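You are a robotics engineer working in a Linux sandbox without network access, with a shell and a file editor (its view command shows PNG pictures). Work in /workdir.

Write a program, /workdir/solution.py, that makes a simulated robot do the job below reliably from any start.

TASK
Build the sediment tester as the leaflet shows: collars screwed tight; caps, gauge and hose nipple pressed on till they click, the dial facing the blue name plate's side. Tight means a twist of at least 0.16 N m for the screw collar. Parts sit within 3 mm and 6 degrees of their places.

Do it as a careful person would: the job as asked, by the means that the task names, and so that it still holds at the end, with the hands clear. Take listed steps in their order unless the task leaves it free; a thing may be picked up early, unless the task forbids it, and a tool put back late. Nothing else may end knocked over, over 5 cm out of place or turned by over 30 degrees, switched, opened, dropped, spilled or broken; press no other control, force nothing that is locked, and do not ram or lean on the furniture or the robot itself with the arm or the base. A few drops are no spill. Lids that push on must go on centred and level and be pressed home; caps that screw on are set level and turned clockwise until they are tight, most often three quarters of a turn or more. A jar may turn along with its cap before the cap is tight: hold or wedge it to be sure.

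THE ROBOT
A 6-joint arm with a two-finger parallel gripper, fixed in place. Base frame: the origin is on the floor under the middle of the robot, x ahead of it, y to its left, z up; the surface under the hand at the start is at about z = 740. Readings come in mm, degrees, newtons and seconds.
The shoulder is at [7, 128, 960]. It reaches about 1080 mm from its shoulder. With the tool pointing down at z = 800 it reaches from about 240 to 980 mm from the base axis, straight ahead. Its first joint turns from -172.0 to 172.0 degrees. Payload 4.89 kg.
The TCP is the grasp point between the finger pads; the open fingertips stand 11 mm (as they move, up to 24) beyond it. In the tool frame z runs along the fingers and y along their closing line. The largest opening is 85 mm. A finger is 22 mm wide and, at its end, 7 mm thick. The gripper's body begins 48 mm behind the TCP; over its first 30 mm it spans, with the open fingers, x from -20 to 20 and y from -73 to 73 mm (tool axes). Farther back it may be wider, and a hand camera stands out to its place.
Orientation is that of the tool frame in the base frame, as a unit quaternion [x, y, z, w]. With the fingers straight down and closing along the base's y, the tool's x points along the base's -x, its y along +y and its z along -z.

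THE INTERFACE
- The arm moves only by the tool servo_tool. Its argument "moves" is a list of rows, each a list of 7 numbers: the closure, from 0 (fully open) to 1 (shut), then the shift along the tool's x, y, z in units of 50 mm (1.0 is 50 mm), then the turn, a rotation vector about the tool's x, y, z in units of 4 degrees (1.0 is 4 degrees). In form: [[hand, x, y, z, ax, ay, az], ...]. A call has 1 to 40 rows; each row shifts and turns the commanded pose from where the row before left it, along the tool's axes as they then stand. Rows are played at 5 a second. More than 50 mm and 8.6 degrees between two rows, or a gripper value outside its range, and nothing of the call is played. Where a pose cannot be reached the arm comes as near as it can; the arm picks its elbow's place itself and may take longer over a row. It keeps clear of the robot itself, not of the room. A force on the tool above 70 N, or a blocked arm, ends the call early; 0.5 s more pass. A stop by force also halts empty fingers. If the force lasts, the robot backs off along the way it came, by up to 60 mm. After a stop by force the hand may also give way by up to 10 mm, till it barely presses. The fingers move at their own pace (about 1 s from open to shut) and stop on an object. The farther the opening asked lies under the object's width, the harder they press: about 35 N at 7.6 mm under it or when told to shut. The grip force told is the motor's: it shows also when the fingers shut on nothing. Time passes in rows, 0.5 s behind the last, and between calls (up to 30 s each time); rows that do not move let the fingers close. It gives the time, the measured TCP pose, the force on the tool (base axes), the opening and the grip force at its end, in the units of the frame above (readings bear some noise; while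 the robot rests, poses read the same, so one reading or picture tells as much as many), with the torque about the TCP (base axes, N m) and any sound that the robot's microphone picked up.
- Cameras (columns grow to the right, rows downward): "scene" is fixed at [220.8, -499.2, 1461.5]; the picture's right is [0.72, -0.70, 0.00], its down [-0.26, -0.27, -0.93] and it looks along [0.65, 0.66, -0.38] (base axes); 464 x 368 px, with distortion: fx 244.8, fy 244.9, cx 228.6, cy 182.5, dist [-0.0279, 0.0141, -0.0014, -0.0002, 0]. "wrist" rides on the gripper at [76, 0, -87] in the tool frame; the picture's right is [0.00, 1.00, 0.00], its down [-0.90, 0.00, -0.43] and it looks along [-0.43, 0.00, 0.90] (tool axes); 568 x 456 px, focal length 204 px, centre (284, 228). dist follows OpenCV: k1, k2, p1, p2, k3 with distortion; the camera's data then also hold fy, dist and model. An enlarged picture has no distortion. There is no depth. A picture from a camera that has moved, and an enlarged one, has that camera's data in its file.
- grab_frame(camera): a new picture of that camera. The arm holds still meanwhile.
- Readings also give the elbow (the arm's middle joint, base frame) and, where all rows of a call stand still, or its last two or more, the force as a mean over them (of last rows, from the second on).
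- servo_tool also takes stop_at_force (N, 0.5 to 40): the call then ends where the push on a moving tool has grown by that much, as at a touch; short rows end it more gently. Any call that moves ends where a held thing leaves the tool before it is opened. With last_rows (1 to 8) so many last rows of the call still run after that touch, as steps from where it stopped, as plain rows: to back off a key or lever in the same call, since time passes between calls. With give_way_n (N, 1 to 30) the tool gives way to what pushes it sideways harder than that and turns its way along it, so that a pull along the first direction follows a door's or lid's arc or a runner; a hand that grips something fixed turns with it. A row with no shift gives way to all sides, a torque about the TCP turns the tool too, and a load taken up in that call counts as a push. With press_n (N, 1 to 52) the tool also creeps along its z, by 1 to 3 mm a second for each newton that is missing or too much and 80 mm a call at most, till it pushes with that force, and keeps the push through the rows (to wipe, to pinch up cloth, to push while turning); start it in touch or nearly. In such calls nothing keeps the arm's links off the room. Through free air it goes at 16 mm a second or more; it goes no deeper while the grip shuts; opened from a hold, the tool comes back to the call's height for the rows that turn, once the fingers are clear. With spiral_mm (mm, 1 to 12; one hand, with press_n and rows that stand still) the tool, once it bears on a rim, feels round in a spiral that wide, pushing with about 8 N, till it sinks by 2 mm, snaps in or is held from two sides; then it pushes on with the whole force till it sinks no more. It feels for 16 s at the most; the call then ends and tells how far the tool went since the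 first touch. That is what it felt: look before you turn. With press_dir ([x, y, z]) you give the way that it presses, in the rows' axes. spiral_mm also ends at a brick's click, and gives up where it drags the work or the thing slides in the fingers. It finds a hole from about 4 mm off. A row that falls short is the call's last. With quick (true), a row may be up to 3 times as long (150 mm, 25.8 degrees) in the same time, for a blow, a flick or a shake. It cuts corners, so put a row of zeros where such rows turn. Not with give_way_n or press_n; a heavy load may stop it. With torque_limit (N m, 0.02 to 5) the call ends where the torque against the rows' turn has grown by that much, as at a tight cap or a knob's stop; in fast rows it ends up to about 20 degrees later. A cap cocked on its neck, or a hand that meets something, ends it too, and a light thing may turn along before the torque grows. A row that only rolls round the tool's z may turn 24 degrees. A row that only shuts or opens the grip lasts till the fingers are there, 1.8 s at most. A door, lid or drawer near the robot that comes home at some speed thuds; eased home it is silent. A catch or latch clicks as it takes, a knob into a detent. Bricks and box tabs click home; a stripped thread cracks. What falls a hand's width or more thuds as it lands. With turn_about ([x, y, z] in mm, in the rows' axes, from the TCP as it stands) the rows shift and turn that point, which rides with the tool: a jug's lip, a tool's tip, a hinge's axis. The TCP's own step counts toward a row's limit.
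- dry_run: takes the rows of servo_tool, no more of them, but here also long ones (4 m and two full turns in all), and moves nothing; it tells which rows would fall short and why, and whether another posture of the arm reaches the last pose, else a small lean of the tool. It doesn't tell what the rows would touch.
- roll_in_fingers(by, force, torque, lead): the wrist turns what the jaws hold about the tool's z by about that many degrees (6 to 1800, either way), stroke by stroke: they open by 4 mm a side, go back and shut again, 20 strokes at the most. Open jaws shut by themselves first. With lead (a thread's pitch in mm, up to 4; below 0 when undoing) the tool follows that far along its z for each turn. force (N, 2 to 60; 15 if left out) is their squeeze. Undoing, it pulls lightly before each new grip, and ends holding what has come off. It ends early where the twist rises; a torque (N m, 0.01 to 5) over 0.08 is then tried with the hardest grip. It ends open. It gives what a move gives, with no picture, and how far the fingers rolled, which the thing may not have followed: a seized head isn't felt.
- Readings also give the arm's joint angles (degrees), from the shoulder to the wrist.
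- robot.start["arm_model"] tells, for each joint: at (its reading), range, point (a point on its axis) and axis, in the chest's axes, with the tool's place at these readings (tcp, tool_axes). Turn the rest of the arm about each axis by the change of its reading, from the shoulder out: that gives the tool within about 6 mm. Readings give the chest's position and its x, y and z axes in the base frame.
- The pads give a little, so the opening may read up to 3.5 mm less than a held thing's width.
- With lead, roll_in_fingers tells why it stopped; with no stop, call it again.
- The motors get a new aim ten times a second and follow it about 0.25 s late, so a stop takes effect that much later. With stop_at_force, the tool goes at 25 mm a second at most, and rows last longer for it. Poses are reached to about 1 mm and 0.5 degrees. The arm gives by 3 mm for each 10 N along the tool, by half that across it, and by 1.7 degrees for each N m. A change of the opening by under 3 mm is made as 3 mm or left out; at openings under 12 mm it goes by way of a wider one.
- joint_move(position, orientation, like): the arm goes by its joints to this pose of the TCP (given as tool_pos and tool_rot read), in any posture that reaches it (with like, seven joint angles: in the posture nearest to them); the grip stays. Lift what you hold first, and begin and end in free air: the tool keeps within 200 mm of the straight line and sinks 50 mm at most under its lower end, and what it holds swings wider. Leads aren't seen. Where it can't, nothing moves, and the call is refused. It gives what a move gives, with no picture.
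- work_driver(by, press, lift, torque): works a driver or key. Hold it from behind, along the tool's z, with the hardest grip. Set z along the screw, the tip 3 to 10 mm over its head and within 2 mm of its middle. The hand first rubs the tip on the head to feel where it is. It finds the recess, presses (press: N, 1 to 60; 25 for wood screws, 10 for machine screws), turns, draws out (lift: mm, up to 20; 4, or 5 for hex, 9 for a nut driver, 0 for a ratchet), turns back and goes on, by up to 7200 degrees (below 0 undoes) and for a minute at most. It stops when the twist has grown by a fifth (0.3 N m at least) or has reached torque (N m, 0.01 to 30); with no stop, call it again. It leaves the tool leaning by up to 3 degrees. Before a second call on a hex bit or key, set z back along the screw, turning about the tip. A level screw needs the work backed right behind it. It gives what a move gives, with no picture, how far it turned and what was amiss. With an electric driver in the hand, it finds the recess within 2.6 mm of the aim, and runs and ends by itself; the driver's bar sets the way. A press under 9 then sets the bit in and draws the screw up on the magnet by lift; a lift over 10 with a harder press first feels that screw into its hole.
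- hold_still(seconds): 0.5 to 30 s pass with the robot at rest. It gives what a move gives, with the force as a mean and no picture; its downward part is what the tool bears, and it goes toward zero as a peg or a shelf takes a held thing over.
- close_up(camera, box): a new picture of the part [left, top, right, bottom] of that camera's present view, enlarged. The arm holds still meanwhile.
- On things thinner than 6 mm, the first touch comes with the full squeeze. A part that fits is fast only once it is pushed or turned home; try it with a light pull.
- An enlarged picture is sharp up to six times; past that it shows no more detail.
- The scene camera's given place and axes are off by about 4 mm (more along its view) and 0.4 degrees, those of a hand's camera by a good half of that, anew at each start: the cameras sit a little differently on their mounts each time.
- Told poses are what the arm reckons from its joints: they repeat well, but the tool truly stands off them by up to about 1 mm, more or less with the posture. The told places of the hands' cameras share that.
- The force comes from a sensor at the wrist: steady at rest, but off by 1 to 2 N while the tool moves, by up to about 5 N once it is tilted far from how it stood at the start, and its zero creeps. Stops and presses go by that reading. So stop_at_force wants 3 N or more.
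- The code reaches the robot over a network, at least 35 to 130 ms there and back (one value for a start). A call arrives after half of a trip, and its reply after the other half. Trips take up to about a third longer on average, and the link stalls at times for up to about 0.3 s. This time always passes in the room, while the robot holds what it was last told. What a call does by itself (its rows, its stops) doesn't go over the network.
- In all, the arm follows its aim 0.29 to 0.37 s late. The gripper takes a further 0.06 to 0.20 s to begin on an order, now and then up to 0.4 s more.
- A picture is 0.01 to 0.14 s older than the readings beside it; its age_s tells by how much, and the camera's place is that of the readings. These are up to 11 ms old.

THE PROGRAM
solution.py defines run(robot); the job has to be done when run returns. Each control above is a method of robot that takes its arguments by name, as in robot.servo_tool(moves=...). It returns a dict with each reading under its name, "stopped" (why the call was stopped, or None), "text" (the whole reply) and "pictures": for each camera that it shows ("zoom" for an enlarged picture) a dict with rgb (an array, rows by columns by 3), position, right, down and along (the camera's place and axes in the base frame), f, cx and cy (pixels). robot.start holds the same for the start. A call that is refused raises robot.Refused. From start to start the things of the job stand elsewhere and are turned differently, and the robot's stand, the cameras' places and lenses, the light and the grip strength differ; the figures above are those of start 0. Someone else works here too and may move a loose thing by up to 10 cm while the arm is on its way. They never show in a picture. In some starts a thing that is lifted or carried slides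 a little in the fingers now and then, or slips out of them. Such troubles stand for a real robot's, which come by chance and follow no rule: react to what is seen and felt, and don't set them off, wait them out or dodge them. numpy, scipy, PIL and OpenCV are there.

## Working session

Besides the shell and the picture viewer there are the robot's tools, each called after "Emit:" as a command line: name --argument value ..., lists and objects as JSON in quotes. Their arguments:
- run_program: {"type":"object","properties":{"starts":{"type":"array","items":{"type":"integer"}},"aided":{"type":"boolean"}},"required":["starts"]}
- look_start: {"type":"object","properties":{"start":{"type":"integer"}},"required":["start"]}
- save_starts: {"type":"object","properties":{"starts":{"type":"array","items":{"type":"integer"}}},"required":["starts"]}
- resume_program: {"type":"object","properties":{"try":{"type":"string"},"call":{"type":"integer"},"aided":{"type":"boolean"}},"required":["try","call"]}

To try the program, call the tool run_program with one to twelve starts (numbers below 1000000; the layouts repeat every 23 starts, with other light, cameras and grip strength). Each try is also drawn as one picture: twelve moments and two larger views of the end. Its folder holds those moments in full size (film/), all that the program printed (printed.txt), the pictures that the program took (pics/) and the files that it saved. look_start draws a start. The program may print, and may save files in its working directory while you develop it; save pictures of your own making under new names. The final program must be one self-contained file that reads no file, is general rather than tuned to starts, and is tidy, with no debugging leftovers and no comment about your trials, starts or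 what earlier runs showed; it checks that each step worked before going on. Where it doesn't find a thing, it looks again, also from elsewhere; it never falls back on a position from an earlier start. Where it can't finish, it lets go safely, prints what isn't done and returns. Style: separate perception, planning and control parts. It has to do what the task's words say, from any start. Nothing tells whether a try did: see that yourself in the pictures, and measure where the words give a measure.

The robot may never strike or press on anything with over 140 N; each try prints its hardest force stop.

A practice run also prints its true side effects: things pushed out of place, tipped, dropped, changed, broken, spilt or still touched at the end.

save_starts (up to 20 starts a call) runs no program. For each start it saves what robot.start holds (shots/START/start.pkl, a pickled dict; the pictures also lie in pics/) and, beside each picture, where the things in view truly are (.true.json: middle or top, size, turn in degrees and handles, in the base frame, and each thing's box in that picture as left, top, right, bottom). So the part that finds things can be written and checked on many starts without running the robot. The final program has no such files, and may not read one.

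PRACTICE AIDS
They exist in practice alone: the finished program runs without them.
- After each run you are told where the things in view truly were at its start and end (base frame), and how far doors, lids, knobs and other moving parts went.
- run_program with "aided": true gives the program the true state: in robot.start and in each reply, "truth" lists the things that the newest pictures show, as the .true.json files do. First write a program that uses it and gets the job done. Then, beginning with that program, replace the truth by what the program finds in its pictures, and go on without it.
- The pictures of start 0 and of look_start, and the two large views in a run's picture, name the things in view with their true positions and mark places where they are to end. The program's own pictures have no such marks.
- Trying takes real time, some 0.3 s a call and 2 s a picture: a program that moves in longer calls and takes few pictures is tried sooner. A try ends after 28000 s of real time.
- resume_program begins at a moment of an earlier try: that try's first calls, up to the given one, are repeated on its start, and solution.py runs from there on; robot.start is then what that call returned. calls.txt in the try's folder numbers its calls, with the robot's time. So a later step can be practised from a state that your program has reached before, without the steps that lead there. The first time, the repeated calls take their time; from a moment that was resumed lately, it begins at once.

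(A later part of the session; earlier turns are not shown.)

```bash
cd /workdir && wc -l src/*.py dev/* && ls runs | tail -20
```

```text
   101 src/00_geometry.py
   340 src/10_models.py
    35 src/15_hand.py
   223 src/20_fit.py
   375 src/30_search.py
   311 src/40_plan.py
   191 src/50_arm.py
   172 src/60_survey.py
   340 src/70_job.py
    60 dev/base.py
   135 dev/debug.py
    45 dev/exp.py
    20 dev/idv.py
     4 dev/lg.sh
    58 dev/meas.py
     9 dev/mk.py
     9 dev/mont.py
    33 dev/off.py
    30 dev/plan.py
     9 dev/reid.py
     3 dev/sub.py
     7 dev/sv.py
  2510 total
030_start0
031_start0
032_start0
033_start0
034_start1
034_start6
035_start0
036_start0
037_start0
038_start0
039_start0
040_start0
041_start1
041_start2
041_start3
041_start4
041_start5
041_start6
041_start7
041_start8
```

```bash
cd /workdir && cat src/00_geometry.py src/10_models.py
```

```text
"""Assembles the milk sediment tester as its leaflet shows.

Sections: geometry, part models, perception, planning, control, the job.
Lengths are in mm, angles in degrees, poses are 4 x 4 matrices in the base frame.
"""
import copy
import functools
import itertools

import cv2
import numpy as np
from scipy.optimize import least_squares
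from scipy.spatial.transform import Rotation

# =============================================================================
# Geometry
# =============================================================================

X, Y, Z = np.eye(3)


def unit(v):
    v = np.asarray(v, float)
    return v / np.maximum(np.linalg.norm(v, axis=-1, keepdims=True), 1e-12)


def norm(v):
    return float(np.linalg.norm(v))


def frame(position=(0, 0, 0), rotation=None):
    pose = np.eye(4)
    pose[:3, 3] = position
    if rotation is not None:
        pose[:3, :3] = rotation
    return pose


def turn(axis, degrees):
    """The pose that turns about an axis through the origin."""
    return frame(rotation=Rotation.from_rotvec(unit(axis) * np.radians(degrees)).as_matrix())


def inverse(pose):
    return frame(-pose[:3, :3].T @ pose[:3, 3], pose[:3, :3].T)


def carry(pose, points):
    return np.asarray(points, float) @ pose[:3, :3].T + pose[:3, 3]


def shifted(pose, shift):
    return frame(pose[:3, 3] + shift, pose[:3, :3])


def placed(pose, position):
    return frame(position, pose[:3, :3])


def heading(degrees):
    return np.array([np.cos(np.radians(degrees)), np.sin(np.radians(degrees)), 0.0])


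def bearing(v):
    return float(np.degrees(np.arctan2(v[1], v[0])))


def wrap(degrees):
    return (degrees + 180.0) % 360.0 - 180.0


def angle_between(a, b):
    return float(np.degrees(np.arccos(np.clip(unit(a) @ unit(b), -1, 1))))


def flat(v):
    return np.array([v[0], v[1], 0.0])


def rotation_between(a, b):
    """Rotation vector (degrees, in a's axes) that takes pose a's axes to pose b's."""
    return Rotation.from_matrix(a[:3, :3].T @ b[:3, :3]).as_rotvec(degrees=True)


def blend(a, b, share):
    step = Rotation.from_rotvec(rotation_between(a, b) * share, degrees=True).as_matrix()
    return frame(a[:3, 3] + share * (b[:3, 3] - a[:3, 3]), a[:3, :3] @ step)


def with_axis(position, z_axis, x_hint=X):
    """The pose with the given z axis whose x axis lies nearest to the hint."""
    z = unit(z_axis)
    if norm(np.cross(z, x_hint)) < 1e-3:
        x_hint = Y if abs(z[1]) < 0.9 else Z
    y = unit(np.cross(z, x_hint))
    return frame(position, np.column_stack([np.cross(y, z), y, z]))


def tool_down(position, yaw, lean=0.0):
    """Fingers down and the camera facing along yaw; lean swings the fingertips that way."""
    return frame(position) @ turn(Z, yaw) @ turn(Y, 180 - lean)


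# =============================================================================
# Part models
# =============================================================================

class Solid:
    """A body of revolution about z, given by its closed (radius, height) profile.

    rings are the profile corners that show as edges, walls the profile sides that show as outlines.
    """

    def __init__(self, profile, rings=(), walls=(), pose=None):
        self.profile = np.array(profile, float)
        self.rings, self.walls = rings, walls
        self.pose = np.eye(4) if pose is None else pose
        self.low = self.profile[:, 1].min()
        grid = np.round((self.profile - [0, self.low]) * 10).astype(np.int32) + [5, 5]
        section = np.zeros((grid[:, 1].max() + 6, grid[:, 0].max() + 6), np.uint8)
        cv2.fillPoly(section, [grid], 1)
        section[:, :6] = section[:, 6:7]
        self.section = cv2.erode(section, np.ones((5, 5), np.uint8), borderType=cv2.BORDER_REPLICATE) > 0

    def moved(self, pose):
        solid = copy.copy(self)
        solid.pose = pose @ self.pose
        return solid

    def contains(self, points):
        local = carry(inverse(self.pose), points)
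        col = (np.hypot(local[..., 0], local[..., 1]) * 10 + 5.5).astype(int)
        row = np.floor((local[..., 2] - self.low) * 10 + 5.5).astype(int)
        rows, cols = self.section.shape
        return self.section[np.clip(row, 0, rows - 1), np.minimum(col, cols - 1)]

    def edges(self, eye, spacing):
        """Points and tangents of the edges that may show from the eye."""
        eye = carry(inverse(self.pose), eye)
        points, tangents = [np.zeros((0, 3))], [np.zeros((0, 3))]
        for r, z in self.profile[list(self.rings)]:
            a = np.linspace(0, 2 * np.pi, max(12, int(2 * np.pi * r / spacing)), endpoint=False)
            points.append(np.column_stack([r * np.cos(a), r * np.sin(a), np.full_like(a, z)]))
            tangents.append(np.column_stack([-np.sin(a), np.cos(a), 0 * a]))
        for i in self.walls:
            (r0, z0), (r1, z1) = self.profile[i], self.profile[i + 1]
            cosine = (r0 + (eye[2] - z0) * (r1 - r0) / (z1 - z0)) / max(np.hypot(*eye[:2]), 1e-6)
            if abs(cosine) >= 1:
                continue
            count = max(2, int(abs(z1 - z0) / spacing))
            share = ((np.arange(count) + 0.5) / count)[:, None]
            for sign in (-1, 1):
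                out = heading(bearing(eye) + sign * np.degrees(np.arccos(cosine)))
                a, b = r0 * out + z0 * Z, r1 * out + z1 * Z
                points.append(a + share * (b - a))
                tangents.append(np.tile(unit(b - a), (count, 1)))
        return carry(self.pose, np.vstack(points)), np.vstack(tangents) @ self.pose[:3, :3].T

    def surface(self, spacing):
        """Points spread over the body's skin."""
        points = []
        for a, b in zip(self.profile[:-1], self.profile[1:]):
            for r, z in np.linspace(a, b, int(norm(b - a) / spacing) + 2)[:-1]:
                t = np.linspace(0, 2 * np.pi, 4 * int(np.pi * r / spacing / 2) + 4, endpoint=False)
                points.append(np.column_stack([r * np.cos(t), r * np.sin(t), np.full_like(t, z)]))
        return carry(self.pose, np.vstack(points))


class Model:
    """A rigid thing's looks: solids, straight edges, rings of dark dots as (radius, height), cores that only hide."""

    def __init__(self, solids, lines=(), dots=(), cores=()):
        self.solids, self.cores, self.dots = list(solids), list(cores), np.array(dots, float).reshape(-1, 2)
        self.lines = [np.array(line, float) for line in lines]
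        self.skin = np.vstack([s.surface(3.0) for s in self.solids] + self.lines)
        self.middle = (self.skin.min(0) + self.skin.max(0)) / 2
        self.span = 2 * float(np.linalg.norm(self.skin - self.middle, axis=1).max())

    def contains(self, points):
        inside = np.zeros(points.shape[:-1], bool)
        for solid in self.solids + self.cores:
            inside |= solid.contains(points)
        return inside

    def edges(self, eye, spacing):
        found = [s.edges(eye, spacing) for s in self.solids]
        for a, b in self.lines:
            count = max(2, int(norm(b - a) / spacing / 1.5))
            share = ((np.arange(count) + 0.5) / count)[:, None]
            found.append((a + share * (b - a), np.tile(unit(b - a), (count, 1))))
        return np.vstack([f[0] for f in found]), np.vstack([f[1] for f in found])


def rectangle(x0, x1, y0, y1, z):
    corners = [(x0, y0, z), (x1, y0, z), (x1, y1, z), (x0, y1, z)]
    return [(corners[i], corners[(i + 1) % 4]) for i in range(4)]


class Block:
    """The room that something takes up: a box, or a cylinder about z, given by its half sizes."""

    def __init__(self, pose, half, is_round=False):
        self.pose, self.half, self.is_round = pose, np.array(half, float), is_round
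        self.to_local = inverse(pose)
        self.extent = np.abs(pose[:3, :3]) @ (self.half[[0, 0, 1]] if is_round else self.half)

    def moved(self, pose):
        return Block(pose @ self.pose, self.half, self.is_round)

    def distance(self, points):
        local = np.abs(carry(self.to_local, points))
        if self.is_round:
            local = np.stack([np.hypot(local[..., 0], local[..., 1]), local[..., 2]], -1)
        over = local - self.half
        return np.linalg.norm(np.maximum(over, 0), axis=-1) + np.minimum(over.max(-1), 0)

    def contains(self, points):
        return self.distance(points) < -0.4

    def corners(self):
        if self.is_round:
            foot = [self.half[0] * heading(a) for a in range(0, 360, 15)]
        else:
            foot = [self.half * (x, y, 0) for x in (-1, 1) for y in (-1, 1)]
        return carry(self.pose, [point + side * self.half[-1] * Z for point in foot for side in (-1, 1)])


def cylinder(radius, z0, z1, pose=np.eye(4)):
    return Block(pose @ frame((0, 0, (z0 + z1) / 2)), (radius, (z1 - z0) / 2), True)


def box(length, width, z0, z1, x=0.0):
    return Block(frame((x, 0, (z0 + z1) / 2)), (length / 2, width / 2, (z1 - z0) / 2))


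class Grip:
    """Where the jaws can close on a part: across a centre, on two lines of contact of some half length.

    bites tell how far the fingertips may go beyond the centre; cost ranks the grips of one part.
    """

    def __init__(self, centre, closing, width, line, half, bites, cost=0.0):
        self.centre, self.closing, self.width = np.array(centre, float), closing, width
        self.line, self.half, self.bites, self.cost = line, half, bites, cost

    def tools(self):
        """The tool's poses in the part's frame, with their costs."""
        for side, pitch in itertools.product((1, -1), np.arange(0, 360, 7.5)):
            axes = with_axis(self.centre, side * self.closing, Z) @ turn(Z, pitch) @ turn(X, 90)
            contact = np.linspace(-self.half, self.half, 21)[:, None] * (self.line @ axes[:3, :3])
            for (rank, bite), offset in itertools.product(enumerate(self.bites), (0, -5, 5)):
                on_pad = (np.abs(contact[:, 0] - offset) < 10) & (contact[:, 2] < bite - 1.5) & (contact[:, 2] > bite - 36)
                overlap = 2 * self.half * on_pad.mean()
                if overlap >= min(3.0, 1.9 * self.half):
                    yield (axes @ frame((offset, 0, bite - fingertip(self.width))),
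                           self.cost + 8 / min(overlap, 20) + 0.1 * rank + 0.15 * abs(offset))


class Nip:
    """A grip for a thin disc on a flat top. The fingers' ends are bevelled, so they lean and catch it with a corner.

    The corners stop just short of the top; the last of that way is gone by feel.
    """

    def __init__(self, width):
        self.width = width

    def tools(self):
        for side, (lean, cost) in itertools.product((1, -1), ((48, 5), (42, 8), (54, 5), (35, 11))):
            yield tool_down(2 * Z, 0, side * lean) @ frame((-11 * side, 0, -fingertip(self.width))), cost


class Kind:
    """A kind of thing: its looks, the room it takes, its grips and the ways it comes to rest.

    tilts are the angles (about its x) at which it lies on a flat top, perch is its height in its place on a board.
    """

    def __init__(self, name, model, blocks, colour=None, count=1, grips=(), tilts=(), perch=None, is_round=True):
        self.name, self.model, self.blocks, self.colour, self.count = name, model, blocks, colour, count
        self.grips, self.perch, self.is_round = grips, perch, is_round
        self.top = float(model.skin[:, 2].max())
        self.rests = [frame(-carry(turn(X, tilt), model.skin)[:, 2].min() * Z) @ turn(X, tilt) for tilt in tilts]
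        self.spins = np.array([turn(Z, a) for a in range(0, 360, 15 if is_round else 360)])


def board(name, length, width):
    top, foot = (rectangle(-length / 2, length / 2, -width / 2, width / 2, z) for z in (BOARD_TOP, 0))
    block = box(length, width, 0, BOARD_TOP)
    return Kind(name, Model([], top + foot, cores=[block]), [block], is_round=False)


# Each part has z along its axis, pointing up once it is fitted. Its origin is the middle
# of the face that it is fitted by, or of the shoulder above its stem.
SUPPORT = Kind(
    "pad support",
    Model([Solid([(0, -14), (4.5, -14), (6, -12.5), (6, 0), (19, 0), (19, 10.4), (17.1, 10.4), (16.3, 9.2), (16.3, 8.9),
                  (0, 8.9)], rings=(1, 4, 5, 6), walls=(2, 4))], dots=[(3.4 * ring, 8.9) for ring in range(5)]),
    [cylinder(19, 0, 10.4), cylinder(6, -14, 0)], "steel", 3, tilts=(0, 44, 90, 180), perch=0,
    grips=[Grip((0, 0, 5.2), Y, 38, Z, 5.2, (6, 3, 1))])
PAD = Kind(
    "cotton pad", Model([Solid([(0, 0), (15.95, 0), (15.95, 2), (0, 2)], rings=(1, 2))]),
    [cylinder(16, 0, 2)], "white", 3, tilts=(0,), perch=10,
    grips=[Grip((0, 0, 1), Y, 32, Z, 1, (3.5,)), Nip(32)])
FUNNEL = Kind(
    "filter funnel",
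    Model([Solid([(19.6, 0), (22, 0), (22, 9), (16.5, 9), (16.5, 75), (14.4, 75), (14.4, 5), (19.6, 5)],
                 rings=(1, 2, 4, 5), walls=(1, 3))]),
    [cylinder(22, 0, 9), cylinder(16.5, 9, 75)], "amber", 3, tilts=(0, 94.8, 180),
    grips=[Grip((0, 0, 54), Y, 33, Z, 20, (12, 7)), Grip((0, 0, 38), Y, 33, Z, 20, (9, 4), 0.5)])
COLLAR = Kind(
    "screw collar",
    Model([Solid([(22.6, 0), (27.8, 0), (27.8, 26.5), (27, 27.5), (17.25, 27.5), (17.25, 24.5), (22.6, 24.5)],
                 rings=(0, 1, 3, 4), walls=(1,))]),
    [cylinder(27.8, 0, 27.5)], "blue", 3, tilts=(0, 90, 180),
    grips=[Grip((0, 0, 17), Y, 55.5, Z, 10, (7, 3, -1, -3))])
CAP = Kind(
    "dust cap",
    Model([Solid([(17, 0), (20, 0), (20, 11), (19, 12), (0, 12), (0, 8), (17, 8)], rings=(0, 1, 2, 3), walls=(1,))]),
    [cylinder(20, 0, 12)], "green", 3, tilts=(0, 90, 180),
    grips=[Grip((0, 0, 6), Y, 40, Z, 5, (6, 3, 0))])
NIPPLE = Kind(
    "hose nipple",
    Model([Solid([(0, -11), (2.8, -11), (4, -9), (4, 0), (9, 0), (9, 14), (6, 14), (4.2, 21), (5.8, 21), (4.2, 28),
                  (5.8, 28), (4.2, 35), (0, 35)], rings=(1, 4, 5, 8, 10, 11), walls=(2, 4, 6, 8, 10))]),
    [cylinder(9, 0, 14), cylinder(4, -11, 0), cylinder(5.8, 14, 35)], "white", tilts=(90,), perch=0,
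    grips=[Grip((0, 0, 7), Y, 18, Z, 7, (6, 4, 2)), Grip((0, 0, 29), Y, 11.6, Z, 4, (5,), 4)]
    + [Grip((0, 0, 12), carry(turn(Y, skew), Z), 46.5, Y, 3, (6,), 4 + abs(skew) / 5) for skew in (0, -12, 12, -24, 24)])
# The gauge's dial looks along its -y.
DIAL = frame((0, 0, 31.7)) @ turn(X, 90)
GAUGE_FACE = carry(DIAL, [15 * heading(a) + 9 * Z for a in range(0, 360, 15)])
NUT = [7.5 * heading(30 + 60 * i) for i in range(6)]
CASE = Solid([(0, -9), (18.8, -9), (19.8, -8.2), (19.8, 8.2), (18.8, 9), (0, 9)], rings=(2, 3), walls=(2,), pose=DIAL)
STEM = Model([Solid([(0, -11), (2.8, -11), (4, -9.8), (4, 0), (6.5, 0), (6.5, 13), (0, 13)], rings=(1,), walls=(2,))],
             [(c, c + 12 * Z) for c in NUT] + [(NUT[i - 1], NUT[i]) for i in range(6)], cores=[CASE])
GAUGE = Kind(
    "vacuum gauge", Model([CASE] + STEM.solids, STEM.lines),
    [cylinder(20, -9, 9, DIAL), cylinder(8, 0, 12), cylinder(4, -11, 0)], "black and white",
    tilts=(90, -90), perch=0, is_round=False,
    grips=[Grip(DIAL[:3, 3], carry(turn(Y, a), X), 40, Y, 7.5, (6, 4, 2)) for a in range(0, 360, 15)]
    + [Grip(DIAL[:3, 3], side * Y, 18, Z, 15, (8,)) for side in (-1, 1)]
    + [Grip((0, 0, 5), X, 14, Z, 5, (6, 4), 3), Grip((0, 0, 20.3), Z, 62.6, Y, 3, (6,), 5)])
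PARTS = (SUPPORT, PAD, FUNNEL, COLLAR, CAP, GAUGE, NIPPLE)

BENCH_HEIGHT, BOARD_TOP = 740.0, 20.0
PAD_BOARD, FUNNEL_BOARD = board("pad board", 218, 210), board("funnel board", 250, 210)

# The manifold has its origin on the bench, x toward the pump port and the name plate on the -y side.
STATIONS = [frame((x, 0, 80)) for x in (0, -90, 90)]
PORTS = {GAUGE: frame((-158, 0, 58)), NIPPLE: frame((158, 0, 58))}
PLATE_TOP = 8.0
BOSS_PROFILE = [(0, -30), (9, -30), (9, -22), (22, -18), (22, -2), (20.5, 0), (7.8, 0), (6.7, -1.05), (6.7, -15), (0, -15)]
PORT_PROFILE = [(0, -15), (9.5, -15), (9.5, 0), (5.5, 0), (4.5, -1.1), (4.5, -12), (0, -12)]
BOSS = Kind("station", Model([Solid(BOSS_PROFILE, rings=(4, 5, 6, 7))]), [])
PORT = Kind("port", Model([Solid(PORT_PROFILE, rings=(2, 3, 4))]), [])
PIPE = cylinder(14, -178, 178, frame((0, 0, 34)) @ turn(Y, 90))
MANIFOLD = Kind(
    "manifold",
    Model([Solid(BOSS_PROFILE, rings=(4, 7), pose=pose) for pose in STATIONS]
          + [Solid(PORT_PROFILE, rings=(2, 4), pose=pose) for pose in PORTS.values()],
          rectangle(-180, 180, -45, 45, PLATE_TOP), cores=[PIPE]),
    [box(360, 90, 0, PLATE_TOP), PIPE] + [box(14, 36, 0, 36, x) for x in (-135, 135)]
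    + [cylinder(22, -40, 0, pose) for pose in STATIONS] + [cylinder(9.5, -20, 0, pose) for pose in PORTS.values()],
    is_round=False)
NAME_PLATE = np.array([(x, y, PLATE_TOP) for x in range(-90, 91, 4) for y in (-39, -35, -31)], float)
BOARDS = (PAD_BOARD, FUNNEL_BOARD)
FIXTURES = (*BOARDS, MANIFOLD)


class Thing:
    """Something on the bench, where it was last seen. seat is the place in the tester that it has taken."""

    def __init__(self, kind, pose):
        self.kind, self.pose, self.seat = kind, pose, None

    @property
    def middle(self):
        return carry(self.pose, self.kind.model.middle)

    @property
    def top(self):
        return carry(self.pose, self.kind.top * Z)

    @property
    def tilt(self):
        return angle_between(self.pose[:3, 2], Z)

    @property
    def blocks(self):
        return [block.moved(self.pose) for block in self.kind.blocks]


class Fitting:
    """How a kind of part goes in. It sits on a base, at a height over that one's origin.

    Measured up from there: where it clears the base and where the close fit begins.
    """

    def __init__(self, base, height, clear, entry):
        self.base, self.height, self.clear, self.entry = base, height, clear, entry


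# In the leaflet's order. A pad is let go where the fingertips meet the support's rim; a collar, on top of its thread.
FITTINGS = {SUPPORT: Fitting(BOSS, 0, 14, 14), PAD: Fitting(SUPPORT, 8.9, 1, 1), FUNNEL: Fitting(SUPPORT, 5.3, 5.5, 5.5),
            COLLAR: Fitting(FUNNEL, -7.3, 82.5, 58), CAP: Fitting(FUNNEL, 66.7, 8.3, 8.3),
            GAUGE: Fitting(PORT, 0, 11, 11), NIPPLE: Fitting(PORT, 0, 11, 11)}
PUSH_FITS, PAD_DROP = (CAP, GAUGE, NIPPLE), 6.5


class Seat:
    """The place of one part. stack holds, by kind, the station or port and what has been put on it."""

    def __init__(self, kind, stack):
        self.kind, self.stack, self.fitting = kind, stack, FITTINGS[kind]
        self.done, self.tries = False, 0

    @property
    def part(self):
        return self.stack.get(self.kind)

    @property
    def site(self):
        return next(iter(self.stack.values()))

    @property
    def base(self):
        return self.stack[self.fitting.base]

    @property
    def pose(self):
        return placed(self.site.pose, self.base.top + (self.fitting.height - self.base.kind.top) * Z)

    def vacate(self):
        self.stack.pop(self.kind).seat, self.done = None, False


def seats_on(manifold):
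    """All seats in the order in which they are filled."""
    stations = [{BOSS: Thing(BOSS, manifold.pose @ pose)} for pose in STATIONS]
    ports = {kind: [{PORT: Thing(PORT, manifold.pose @ pose)}] for kind, pose in PORTS.items()}
    return [Seat(kind, stack) for kind in FITTINGS for stack in ports.get(kind, stations)]
```

```bash
cd /workdir && cat src/15_hand.py src/20_fit.py
```

```text
def fingertip(opening):
    """How far the fingertips stand beyond the TCP."""
    return float(np.interp(opening, (0, 18.3, 32.4, 42.3, 56.4, 64.5, 85.2), (23.8, 23.9, 23.0, 21.8, 19.4, 17.5, 10.5)))


def hand_boxes(opening):
    """The gripper as boxes (low corner, high corner) in the tool frame."""
    tip, half = fingertip(opening), opening / 2
    finger = [((-11, half, tip - 38), (11, half + 7.5, tip)),
              ((-12, half + 6, tip - 22), (12, half + 12, tip - 9)),
              ((-14, half + 6, tip - 50), (14, half + 19, tip - 22)),
              ((-20, half + 2, tip - 58), (20, half + 22, tip - 39)),
              ((-20, min(half, 0.5 * half + 6), -55), (20, 0.45 * half + 54, tip - 54))]
    boxes = [((-20, -0.3 * half - 60, -85), (20, 0.3 * half + 60, -PALM))]
    for (x0, y0, z0), (x1, y1, z1) in finger:
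        boxes += [((x0, y0, z0), (x1, y1, z1)), ((x0, -y1, z0), (x1, -y0, z1))]
    return np.array(boxes, float)


PALM = 47.6
WRIST_BOXES = np.array([((-42, -42, -290), (42, 42, -75)), ((-54, -25, -112), (-30, 25, -73)),
                        ((40, -14, -118), (92, 14, -70))], float)


@functools.lru_cache(maxsize=None)
def hand_skin(opening, spacing):
    """Points on the hand with its camera, closest together at the fingertips."""
    points = []
    for low, high in np.concatenate([hand_boxes(opening), WRIST_BOXES]):
        counts = np.ceil((high - low) / (spacing * (1 if high[2] > 0 else 2 if high[2] > -60 else 4))).astype(int)
        grid = np.indices(counts + 1).reshape(3, -1).T
        points.append(low + (high - low) * grid[((grid == 0) | (grid == counts)).any(1)] / counts)
    return np.vstack(points)


# =============================================================================
# Perception
# =============================================================================

class View:
    """One picture with its camera's pose (x right, y down, z along the view).

    hiders are the models, with their poses, of what the hand carried in front of the camera.
    """

    def __init__(self, rgb, pose, f, cx, cy, tool=None, opening=85.0):
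        self.rgb, self.pose, self.f = rgb, pose, f
        self.centre = np.array([cx, cy]) - 0.5
        self.tool, self.opening, self.hiders = tool, opening, []
        self.eye = pose[:3, 3]
        self.size = np.array(rgb.shape[1::-1])
        self.smooth = cv2.GaussianBlur(rgb.astype(np.float32), (0, 0), 0.9)
        self._slopes = {}

    def project(self, points):
        local = carry(inverse(self.pose), points)
        return self.f * local[..., :2] / np.maximum(local[..., 2:], 1.0) + self.centre

    def rays(self, pixels):
        xy = (np.asarray(pixels, float) - self.centre) / self.f
        return np.concatenate([xy, np.ones_like(xy[..., :1])], -1) @ self.pose[:3, :3].T

    def at_height(self, pixels, z):
        rays = self.rays(pixels)
        return self.eye + rays * (z - self.eye[2]) / np.minimum(rays[..., 2:], -1e-3)

    def scale(self, point):
        """Pixels to the millimetre at a point."""
        return self.f / max((point - self.eye) @ self.pose[:3, 2], 1.0)

    def shows(self, pixels, border=2):
        return ((pixels >= border) & (pixels <= self.size - 1 - border)).all(-1)

    def sample(self, pixels, image=None):
        pixels = np.asarray(pixels, np.float32)
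        grid = pixels if pixels.ndim == 3 else pixels[None]
        values = cv2.remap(self.smooth if image is None else image, grid[..., 0], grid[..., 1], cv2.INTER_LINEAR,
                           borderMode=cv2.BORDER_REPLICATE)
        return values if pixels.ndim == 3 else values[0]

    def slopes(self, blur):
        """Brightness slopes of the three colours along x and y, on a square-root scale."""
        if blur not in self._slopes:
            tone = cv2.GaussianBlur(np.sqrt(self.rgb.astype(np.float32) + 10) * 22, (0, 0), blur)
            self._slopes[blur] = [cv2.Sobel(tone, cv2.CV_32F, dx, 1 - dx, scale=blur / 8) for dx in (1, 0)]
        return self._slopes[blur]

    def edge_strength(self, pixels, normals, blur):
        """How much of an edge runs across the normals at the pixels (a grid of rows by columns)."""
        gx, gy = (self.sample(pixels, g) for g in self.slopes(blur))
        nx, ny = normals[:, None, 0:1], normals[:, None, 1:2]
        across = np.sqrt(((gx * nx + gy * ny) ** 2).mean(-1))
        along = np.sqrt(((gy * nx - gx * ny) ** 2).mean(-1))
        return np.maximum(across - along, 0)

    def behind_hand(self, points):
        """Which points the gripper hides."""
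        if self.tool is None:
            return np.zeros(points.shape[:-1], bool)
        to_tool = inverse(self.tool)
        eye, local = carry(to_tool, self.eye), carry(to_tool, points)
        hidden = np.zeros(local.shape[:-1], bool)
        for low, high in hand_boxes(self.opening):
            with np.errstate(divide="ignore", invalid="ignore"):
                t0, t1 = (low - eye) / (local - eye), (high - eye) / (local - eye)
            enter, leave = np.minimum(t0, t1).max(-1), np.maximum(t0, t1).min(-1)
            hidden |= (enter < leave) & (enter < 1) & (leave > 0)
        return hidden

    def covered(self):
        """The mask of the pixels that the gripper covers."""
        grid = np.stack(np.meshgrid(*(np.arange(2, n, 4) for n in self.size)), -1)
        mask = cv2.dilate(self.behind_hand(self.eye + 300 * self.rays(grid)).astype(np.uint8), np.ones((5, 5), np.uint8))
        return cv2.resize(mask, tuple(int(n) for n in self.size), interpolation=cv2.INTER_NEAREST) > 0


class Fit:
    """A model's pose in pictures; support is the share of its edges that the pictures bear out."""

    def __init__(self, pose, support, dots=0):
        self.pose, self.support, self.dots = pose, support, dots


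RAY_STEPS = np.concatenate([np.arange(0.7, 12, 0.7), np.arange(12, 90, 1.8)])


def visible_edges(view, model, pose, blockers=()):
    """Model-frame points of the edges that the view shows, with their normals in the picture."""
    eye = carry(inverse(pose), view.eye)
    spacing = float(np.clip(7 / view.scale(pose[:3, 3]), 0.6, 4))
    points, tangents = model.edges(eye, spacing)
    world = carry(pose, points)
    keep = view.shows(view.project(world), 4) & ~view.behind_hand(world)
    points, tangents = points[keep], tangents[keep]
    sight = points[:, None] + RAY_STEPS[:, None] * unit(eye - points)[:, None]
    hidden = model.contains(sight).any(1)
    for other, other_pose in [*blockers, *view.hiders]:
        hidden |= other.contains(carry(inverse(other_pose) @ pose, sight)).any(1)
    points, tangents = points[~hidden], tangents[~hidden]
    along = unit(view.project(carry(pose, points + 0.1 * tangents)) - view.project(carry(pose, points)))
    return points, along[:, ::-1] * [-1, 1]


def match_edges(view, pixels, normals, reach):
    """Offset along each normal to the likeliest edge within reach, and that edge's strength."""
    offsets = np.linspace(-reach - 1, reach + 1, int(4 * min(reach + 1, 12)) + 1)
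    blur = 1.0 if reach < 8 else 1.8
    strength = view.edge_strength(pixels[:, None] + offsets[:, None] * normals[:, None], normals, blur)
    before, middle, after = strength[:, :-2], strength[:, 1:-1], strength[:, 2:]
    merit = np.where((middle >= before) & (middle > after), middle ** 0.5 * np.exp(-(offsets[1:-1] / reach) ** 2), 0)
    best = merit.argmax(1)
    before, middle, after = (a[np.arange(len(best)), best] for a in (before, middle, after))
    fraction = np.clip(0.5 * (after - before) / np.maximum(2 * middle - before - after, 1e-6), -0.5, 0.5)
    return offsets[1:-1][best] + fraction * (offsets[1] - offsets[0]), np.where(merit.max(1) > 0, middle, 0)


def dark_marks(view, scale, floor=10):
    """How much darker than their surroundings the pixels of narrow marks are, from 0 to 1."""
    grey = view.smooth.mean(2)
    size = 2 * int(1.4 * scale) + 3
    around = cv2.morphologyEx(grey, cv2.MORPH_CLOSE, cv2.getStructuringElement(cv2.MORPH_ELLIPSE, (size, size)))
    return (around - grey) / (around + floor)


def find_dots(view, scale):
    """Centres of the dark specks that have the size of a screen's holes."""
    depth = dark_marks(view, scale)
    _, _, stats, centres = cv2.connectedComponentsWithStats((depth > (0.3 if scale > 2.5 else 0.15)).astype(np.uint8))
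    area, extent = stats[1:, 4] / scale ** 2, stats[1:, 2:4].max(1) / scale
    return centres[1:][(area > 0.35) & (area < 5.5) & (extent < 3.4)]


def match_dots(view, model, pose, dots):
    """Each dot with the nearest point of the model's rings: points, picture normals and offsets."""
    to_model = inverse(pose)
    eye, rays = carry(to_model, view.eye), view.rays(dots) @ to_model[:3, :3].T
    if not len(dots) or not len(model.dots) or eye[2] < model.dots[0, 1] + 10:
        return np.zeros((0, 3)), np.zeros((0, 2)), np.zeros(0)
    height = model.dots[0, 1]
    spots = (eye + rays * (height - eye[2]) / rays[:, 2:]) * [1, 1, 0]
    gaps = np.abs(np.linalg.norm(spots, axis=1)[:, None] - model.dots[:, 0])
    keep = gaps.min(1) < 1.6
    outward = unit(spots[keep])
    points = outward * model.dots[gaps.argmin(1)[keep], :1] + height * Z
    pixels = view.project(carry(pose, points))
    normals = unit(view.project(carry(pose, points + 0.1 * np.cross(Z, outward))) - pixels)[:, ::-1] * [-1, 1]
    return points, normals, ((dots[keep] - pixels) * normals).sum(1)


def slide_to_edges(view, model, pose, reach, blockers=(), normal=None, steps=14):
    """The pose, slid across the view (or in the plane with this normal) to where its edges fit best, and its merit."""
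    points, normals = visible_edges(view, model, pose, blockers)
    if len(points) < 10:
        return pose, 0.0
    pick = slice(None, None, max(1, len(points) // 130))
    world, normals = carry(pose, points[pick]), normals[pick]
    plane = with_axis((0, 0, 0), pose[:3, 3] - view.eye if normal is None else normal)
    pixel = 1 / view.scale(pose[:3, 3])
    step = max(reach / steps, pixel)
    ticks = np.arange(-int(reach / step), int(reach / step) + 1) * step
    shifts = (ticks[:, None, None] * plane[:3, 0] + ticks[:, None] * plane[:3, 1]).reshape(-1, 3)
    blur = 1.0 if step < 1.8 * pixel else 1.8 if step < 3.5 * pixel else 3.0
    pixels = view.project(world[:, None] + shifts)
    strength = view.edge_strength(pixels, normals, blur) * view.shows(pixels)
    merit = (strength / (strength + 4)).mean(0)
    return shifted(pose, shifts[merit.argmax()]), float(merit.max())


def fit_model(views, model, pose, spread, axes=None, blockers=(), reach=1.2, anchor=None, pivot=(0, 0, 0)):
    """Pulls the model's edges onto those of the pictures.

    spread tells how far the model may shift (mm) and turn (degrees, about the pivot) from the anchor
    pose along and about the given axes; reach is how far (mm) edges are looked for at first.
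    """
    axes = np.eye(3) if axes is None else axes[:3, :3]
    anchor = pose if anchor is None else anchor
    stiffness = 1 / np.concatenate([spread[:3], np.radians(spread[3:])]) ** 2
    dots = [find_dots(v, v.scale(pose[:3, 3])) if len(model.dots) else None for v in views]
    borne, total, dot_count = 0, 0, 0
    for share in (1, 0.7, 0.45, 0.25, 0, 0):
        centre = carry(pose, pivot)
        rows, gaps, weights, widths = [], [], [], []
        borne, total, dot_count = 0, 0, 0
        for view, specks in zip(views, dots):
            span = max(2.0, share * reach * view.scale(centre))
            points, normals = visible_edges(view, model, pose, blockers)
            if len(points) < 5:
                continue
            gap, strength = match_edges(view, view.project(carry(pose, points)), normals, span)
            weight = np.clip((strength - 0.5) / 4, 0, 1)
            borne, total = borne + int(((strength > 0.9) & (np.abs(gap) < 1.5)).sum()), total + len(gap)
            if specks is not None and share < 0.5:
                more, more_normals, more_gap = match_dots(view, model, pose, specks)
                points, normals = np.vstack([points, more]), np.vstack([normals, more_normals])
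                gap, weight = np.concatenate([gap, more_gap]), np.concatenate([weight, np.full(len(more), 4.0)])
                dot_count += int((np.abs(more_gap) < max(1.0, 0.3 * view.scale(centre))).sum())
            world = carry(pose, points)
            pixels = view.project(world)
            pull = np.stack([((view.project(world + 0.01 * a) - pixels) * normals).sum(1) * 100 for a in np.eye(3)], 1)
            rows.append(np.hstack([pull @ axes, np.cross(world - centre, pull) @ axes]))
            gaps.append(gap)
            weights.append(weight)
            widths.append(np.full(len(gap), max(0.6, span / 3)))
        if not rows:
            break
        rows, gaps, weights, widths = np.vstack(rows), *map(np.concatenate, (gaps, weights, widths))
        drift = np.concatenate([(centre - carry(anchor, pivot)) @ axes,
                                Rotation.from_matrix(pose[:3, :3] @ anchor[:3, :3].T).as_rotvec() @ axes])
        step = np.zeros(6)
        for _ in range(6):
            w = weights / (1 + ((gaps - rows @ step) / widths) ** 2) / (8 * widths ** 2)
            step = np.linalg.solve(rows.T @ (w[:, None] * rows) + np.diag(stiffness), rows.T @ (w * gaps) - stiffness * drift)
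        swing = frame(rotation=Rotation.from_rotvec(axes @ step[3:]).as_matrix())
        pose = frame(centre + axes @ step[:3]) @ swing @ frame(-centre) @ pose
    return Fit(pose, borne / max(total, 30), dot_count)
```

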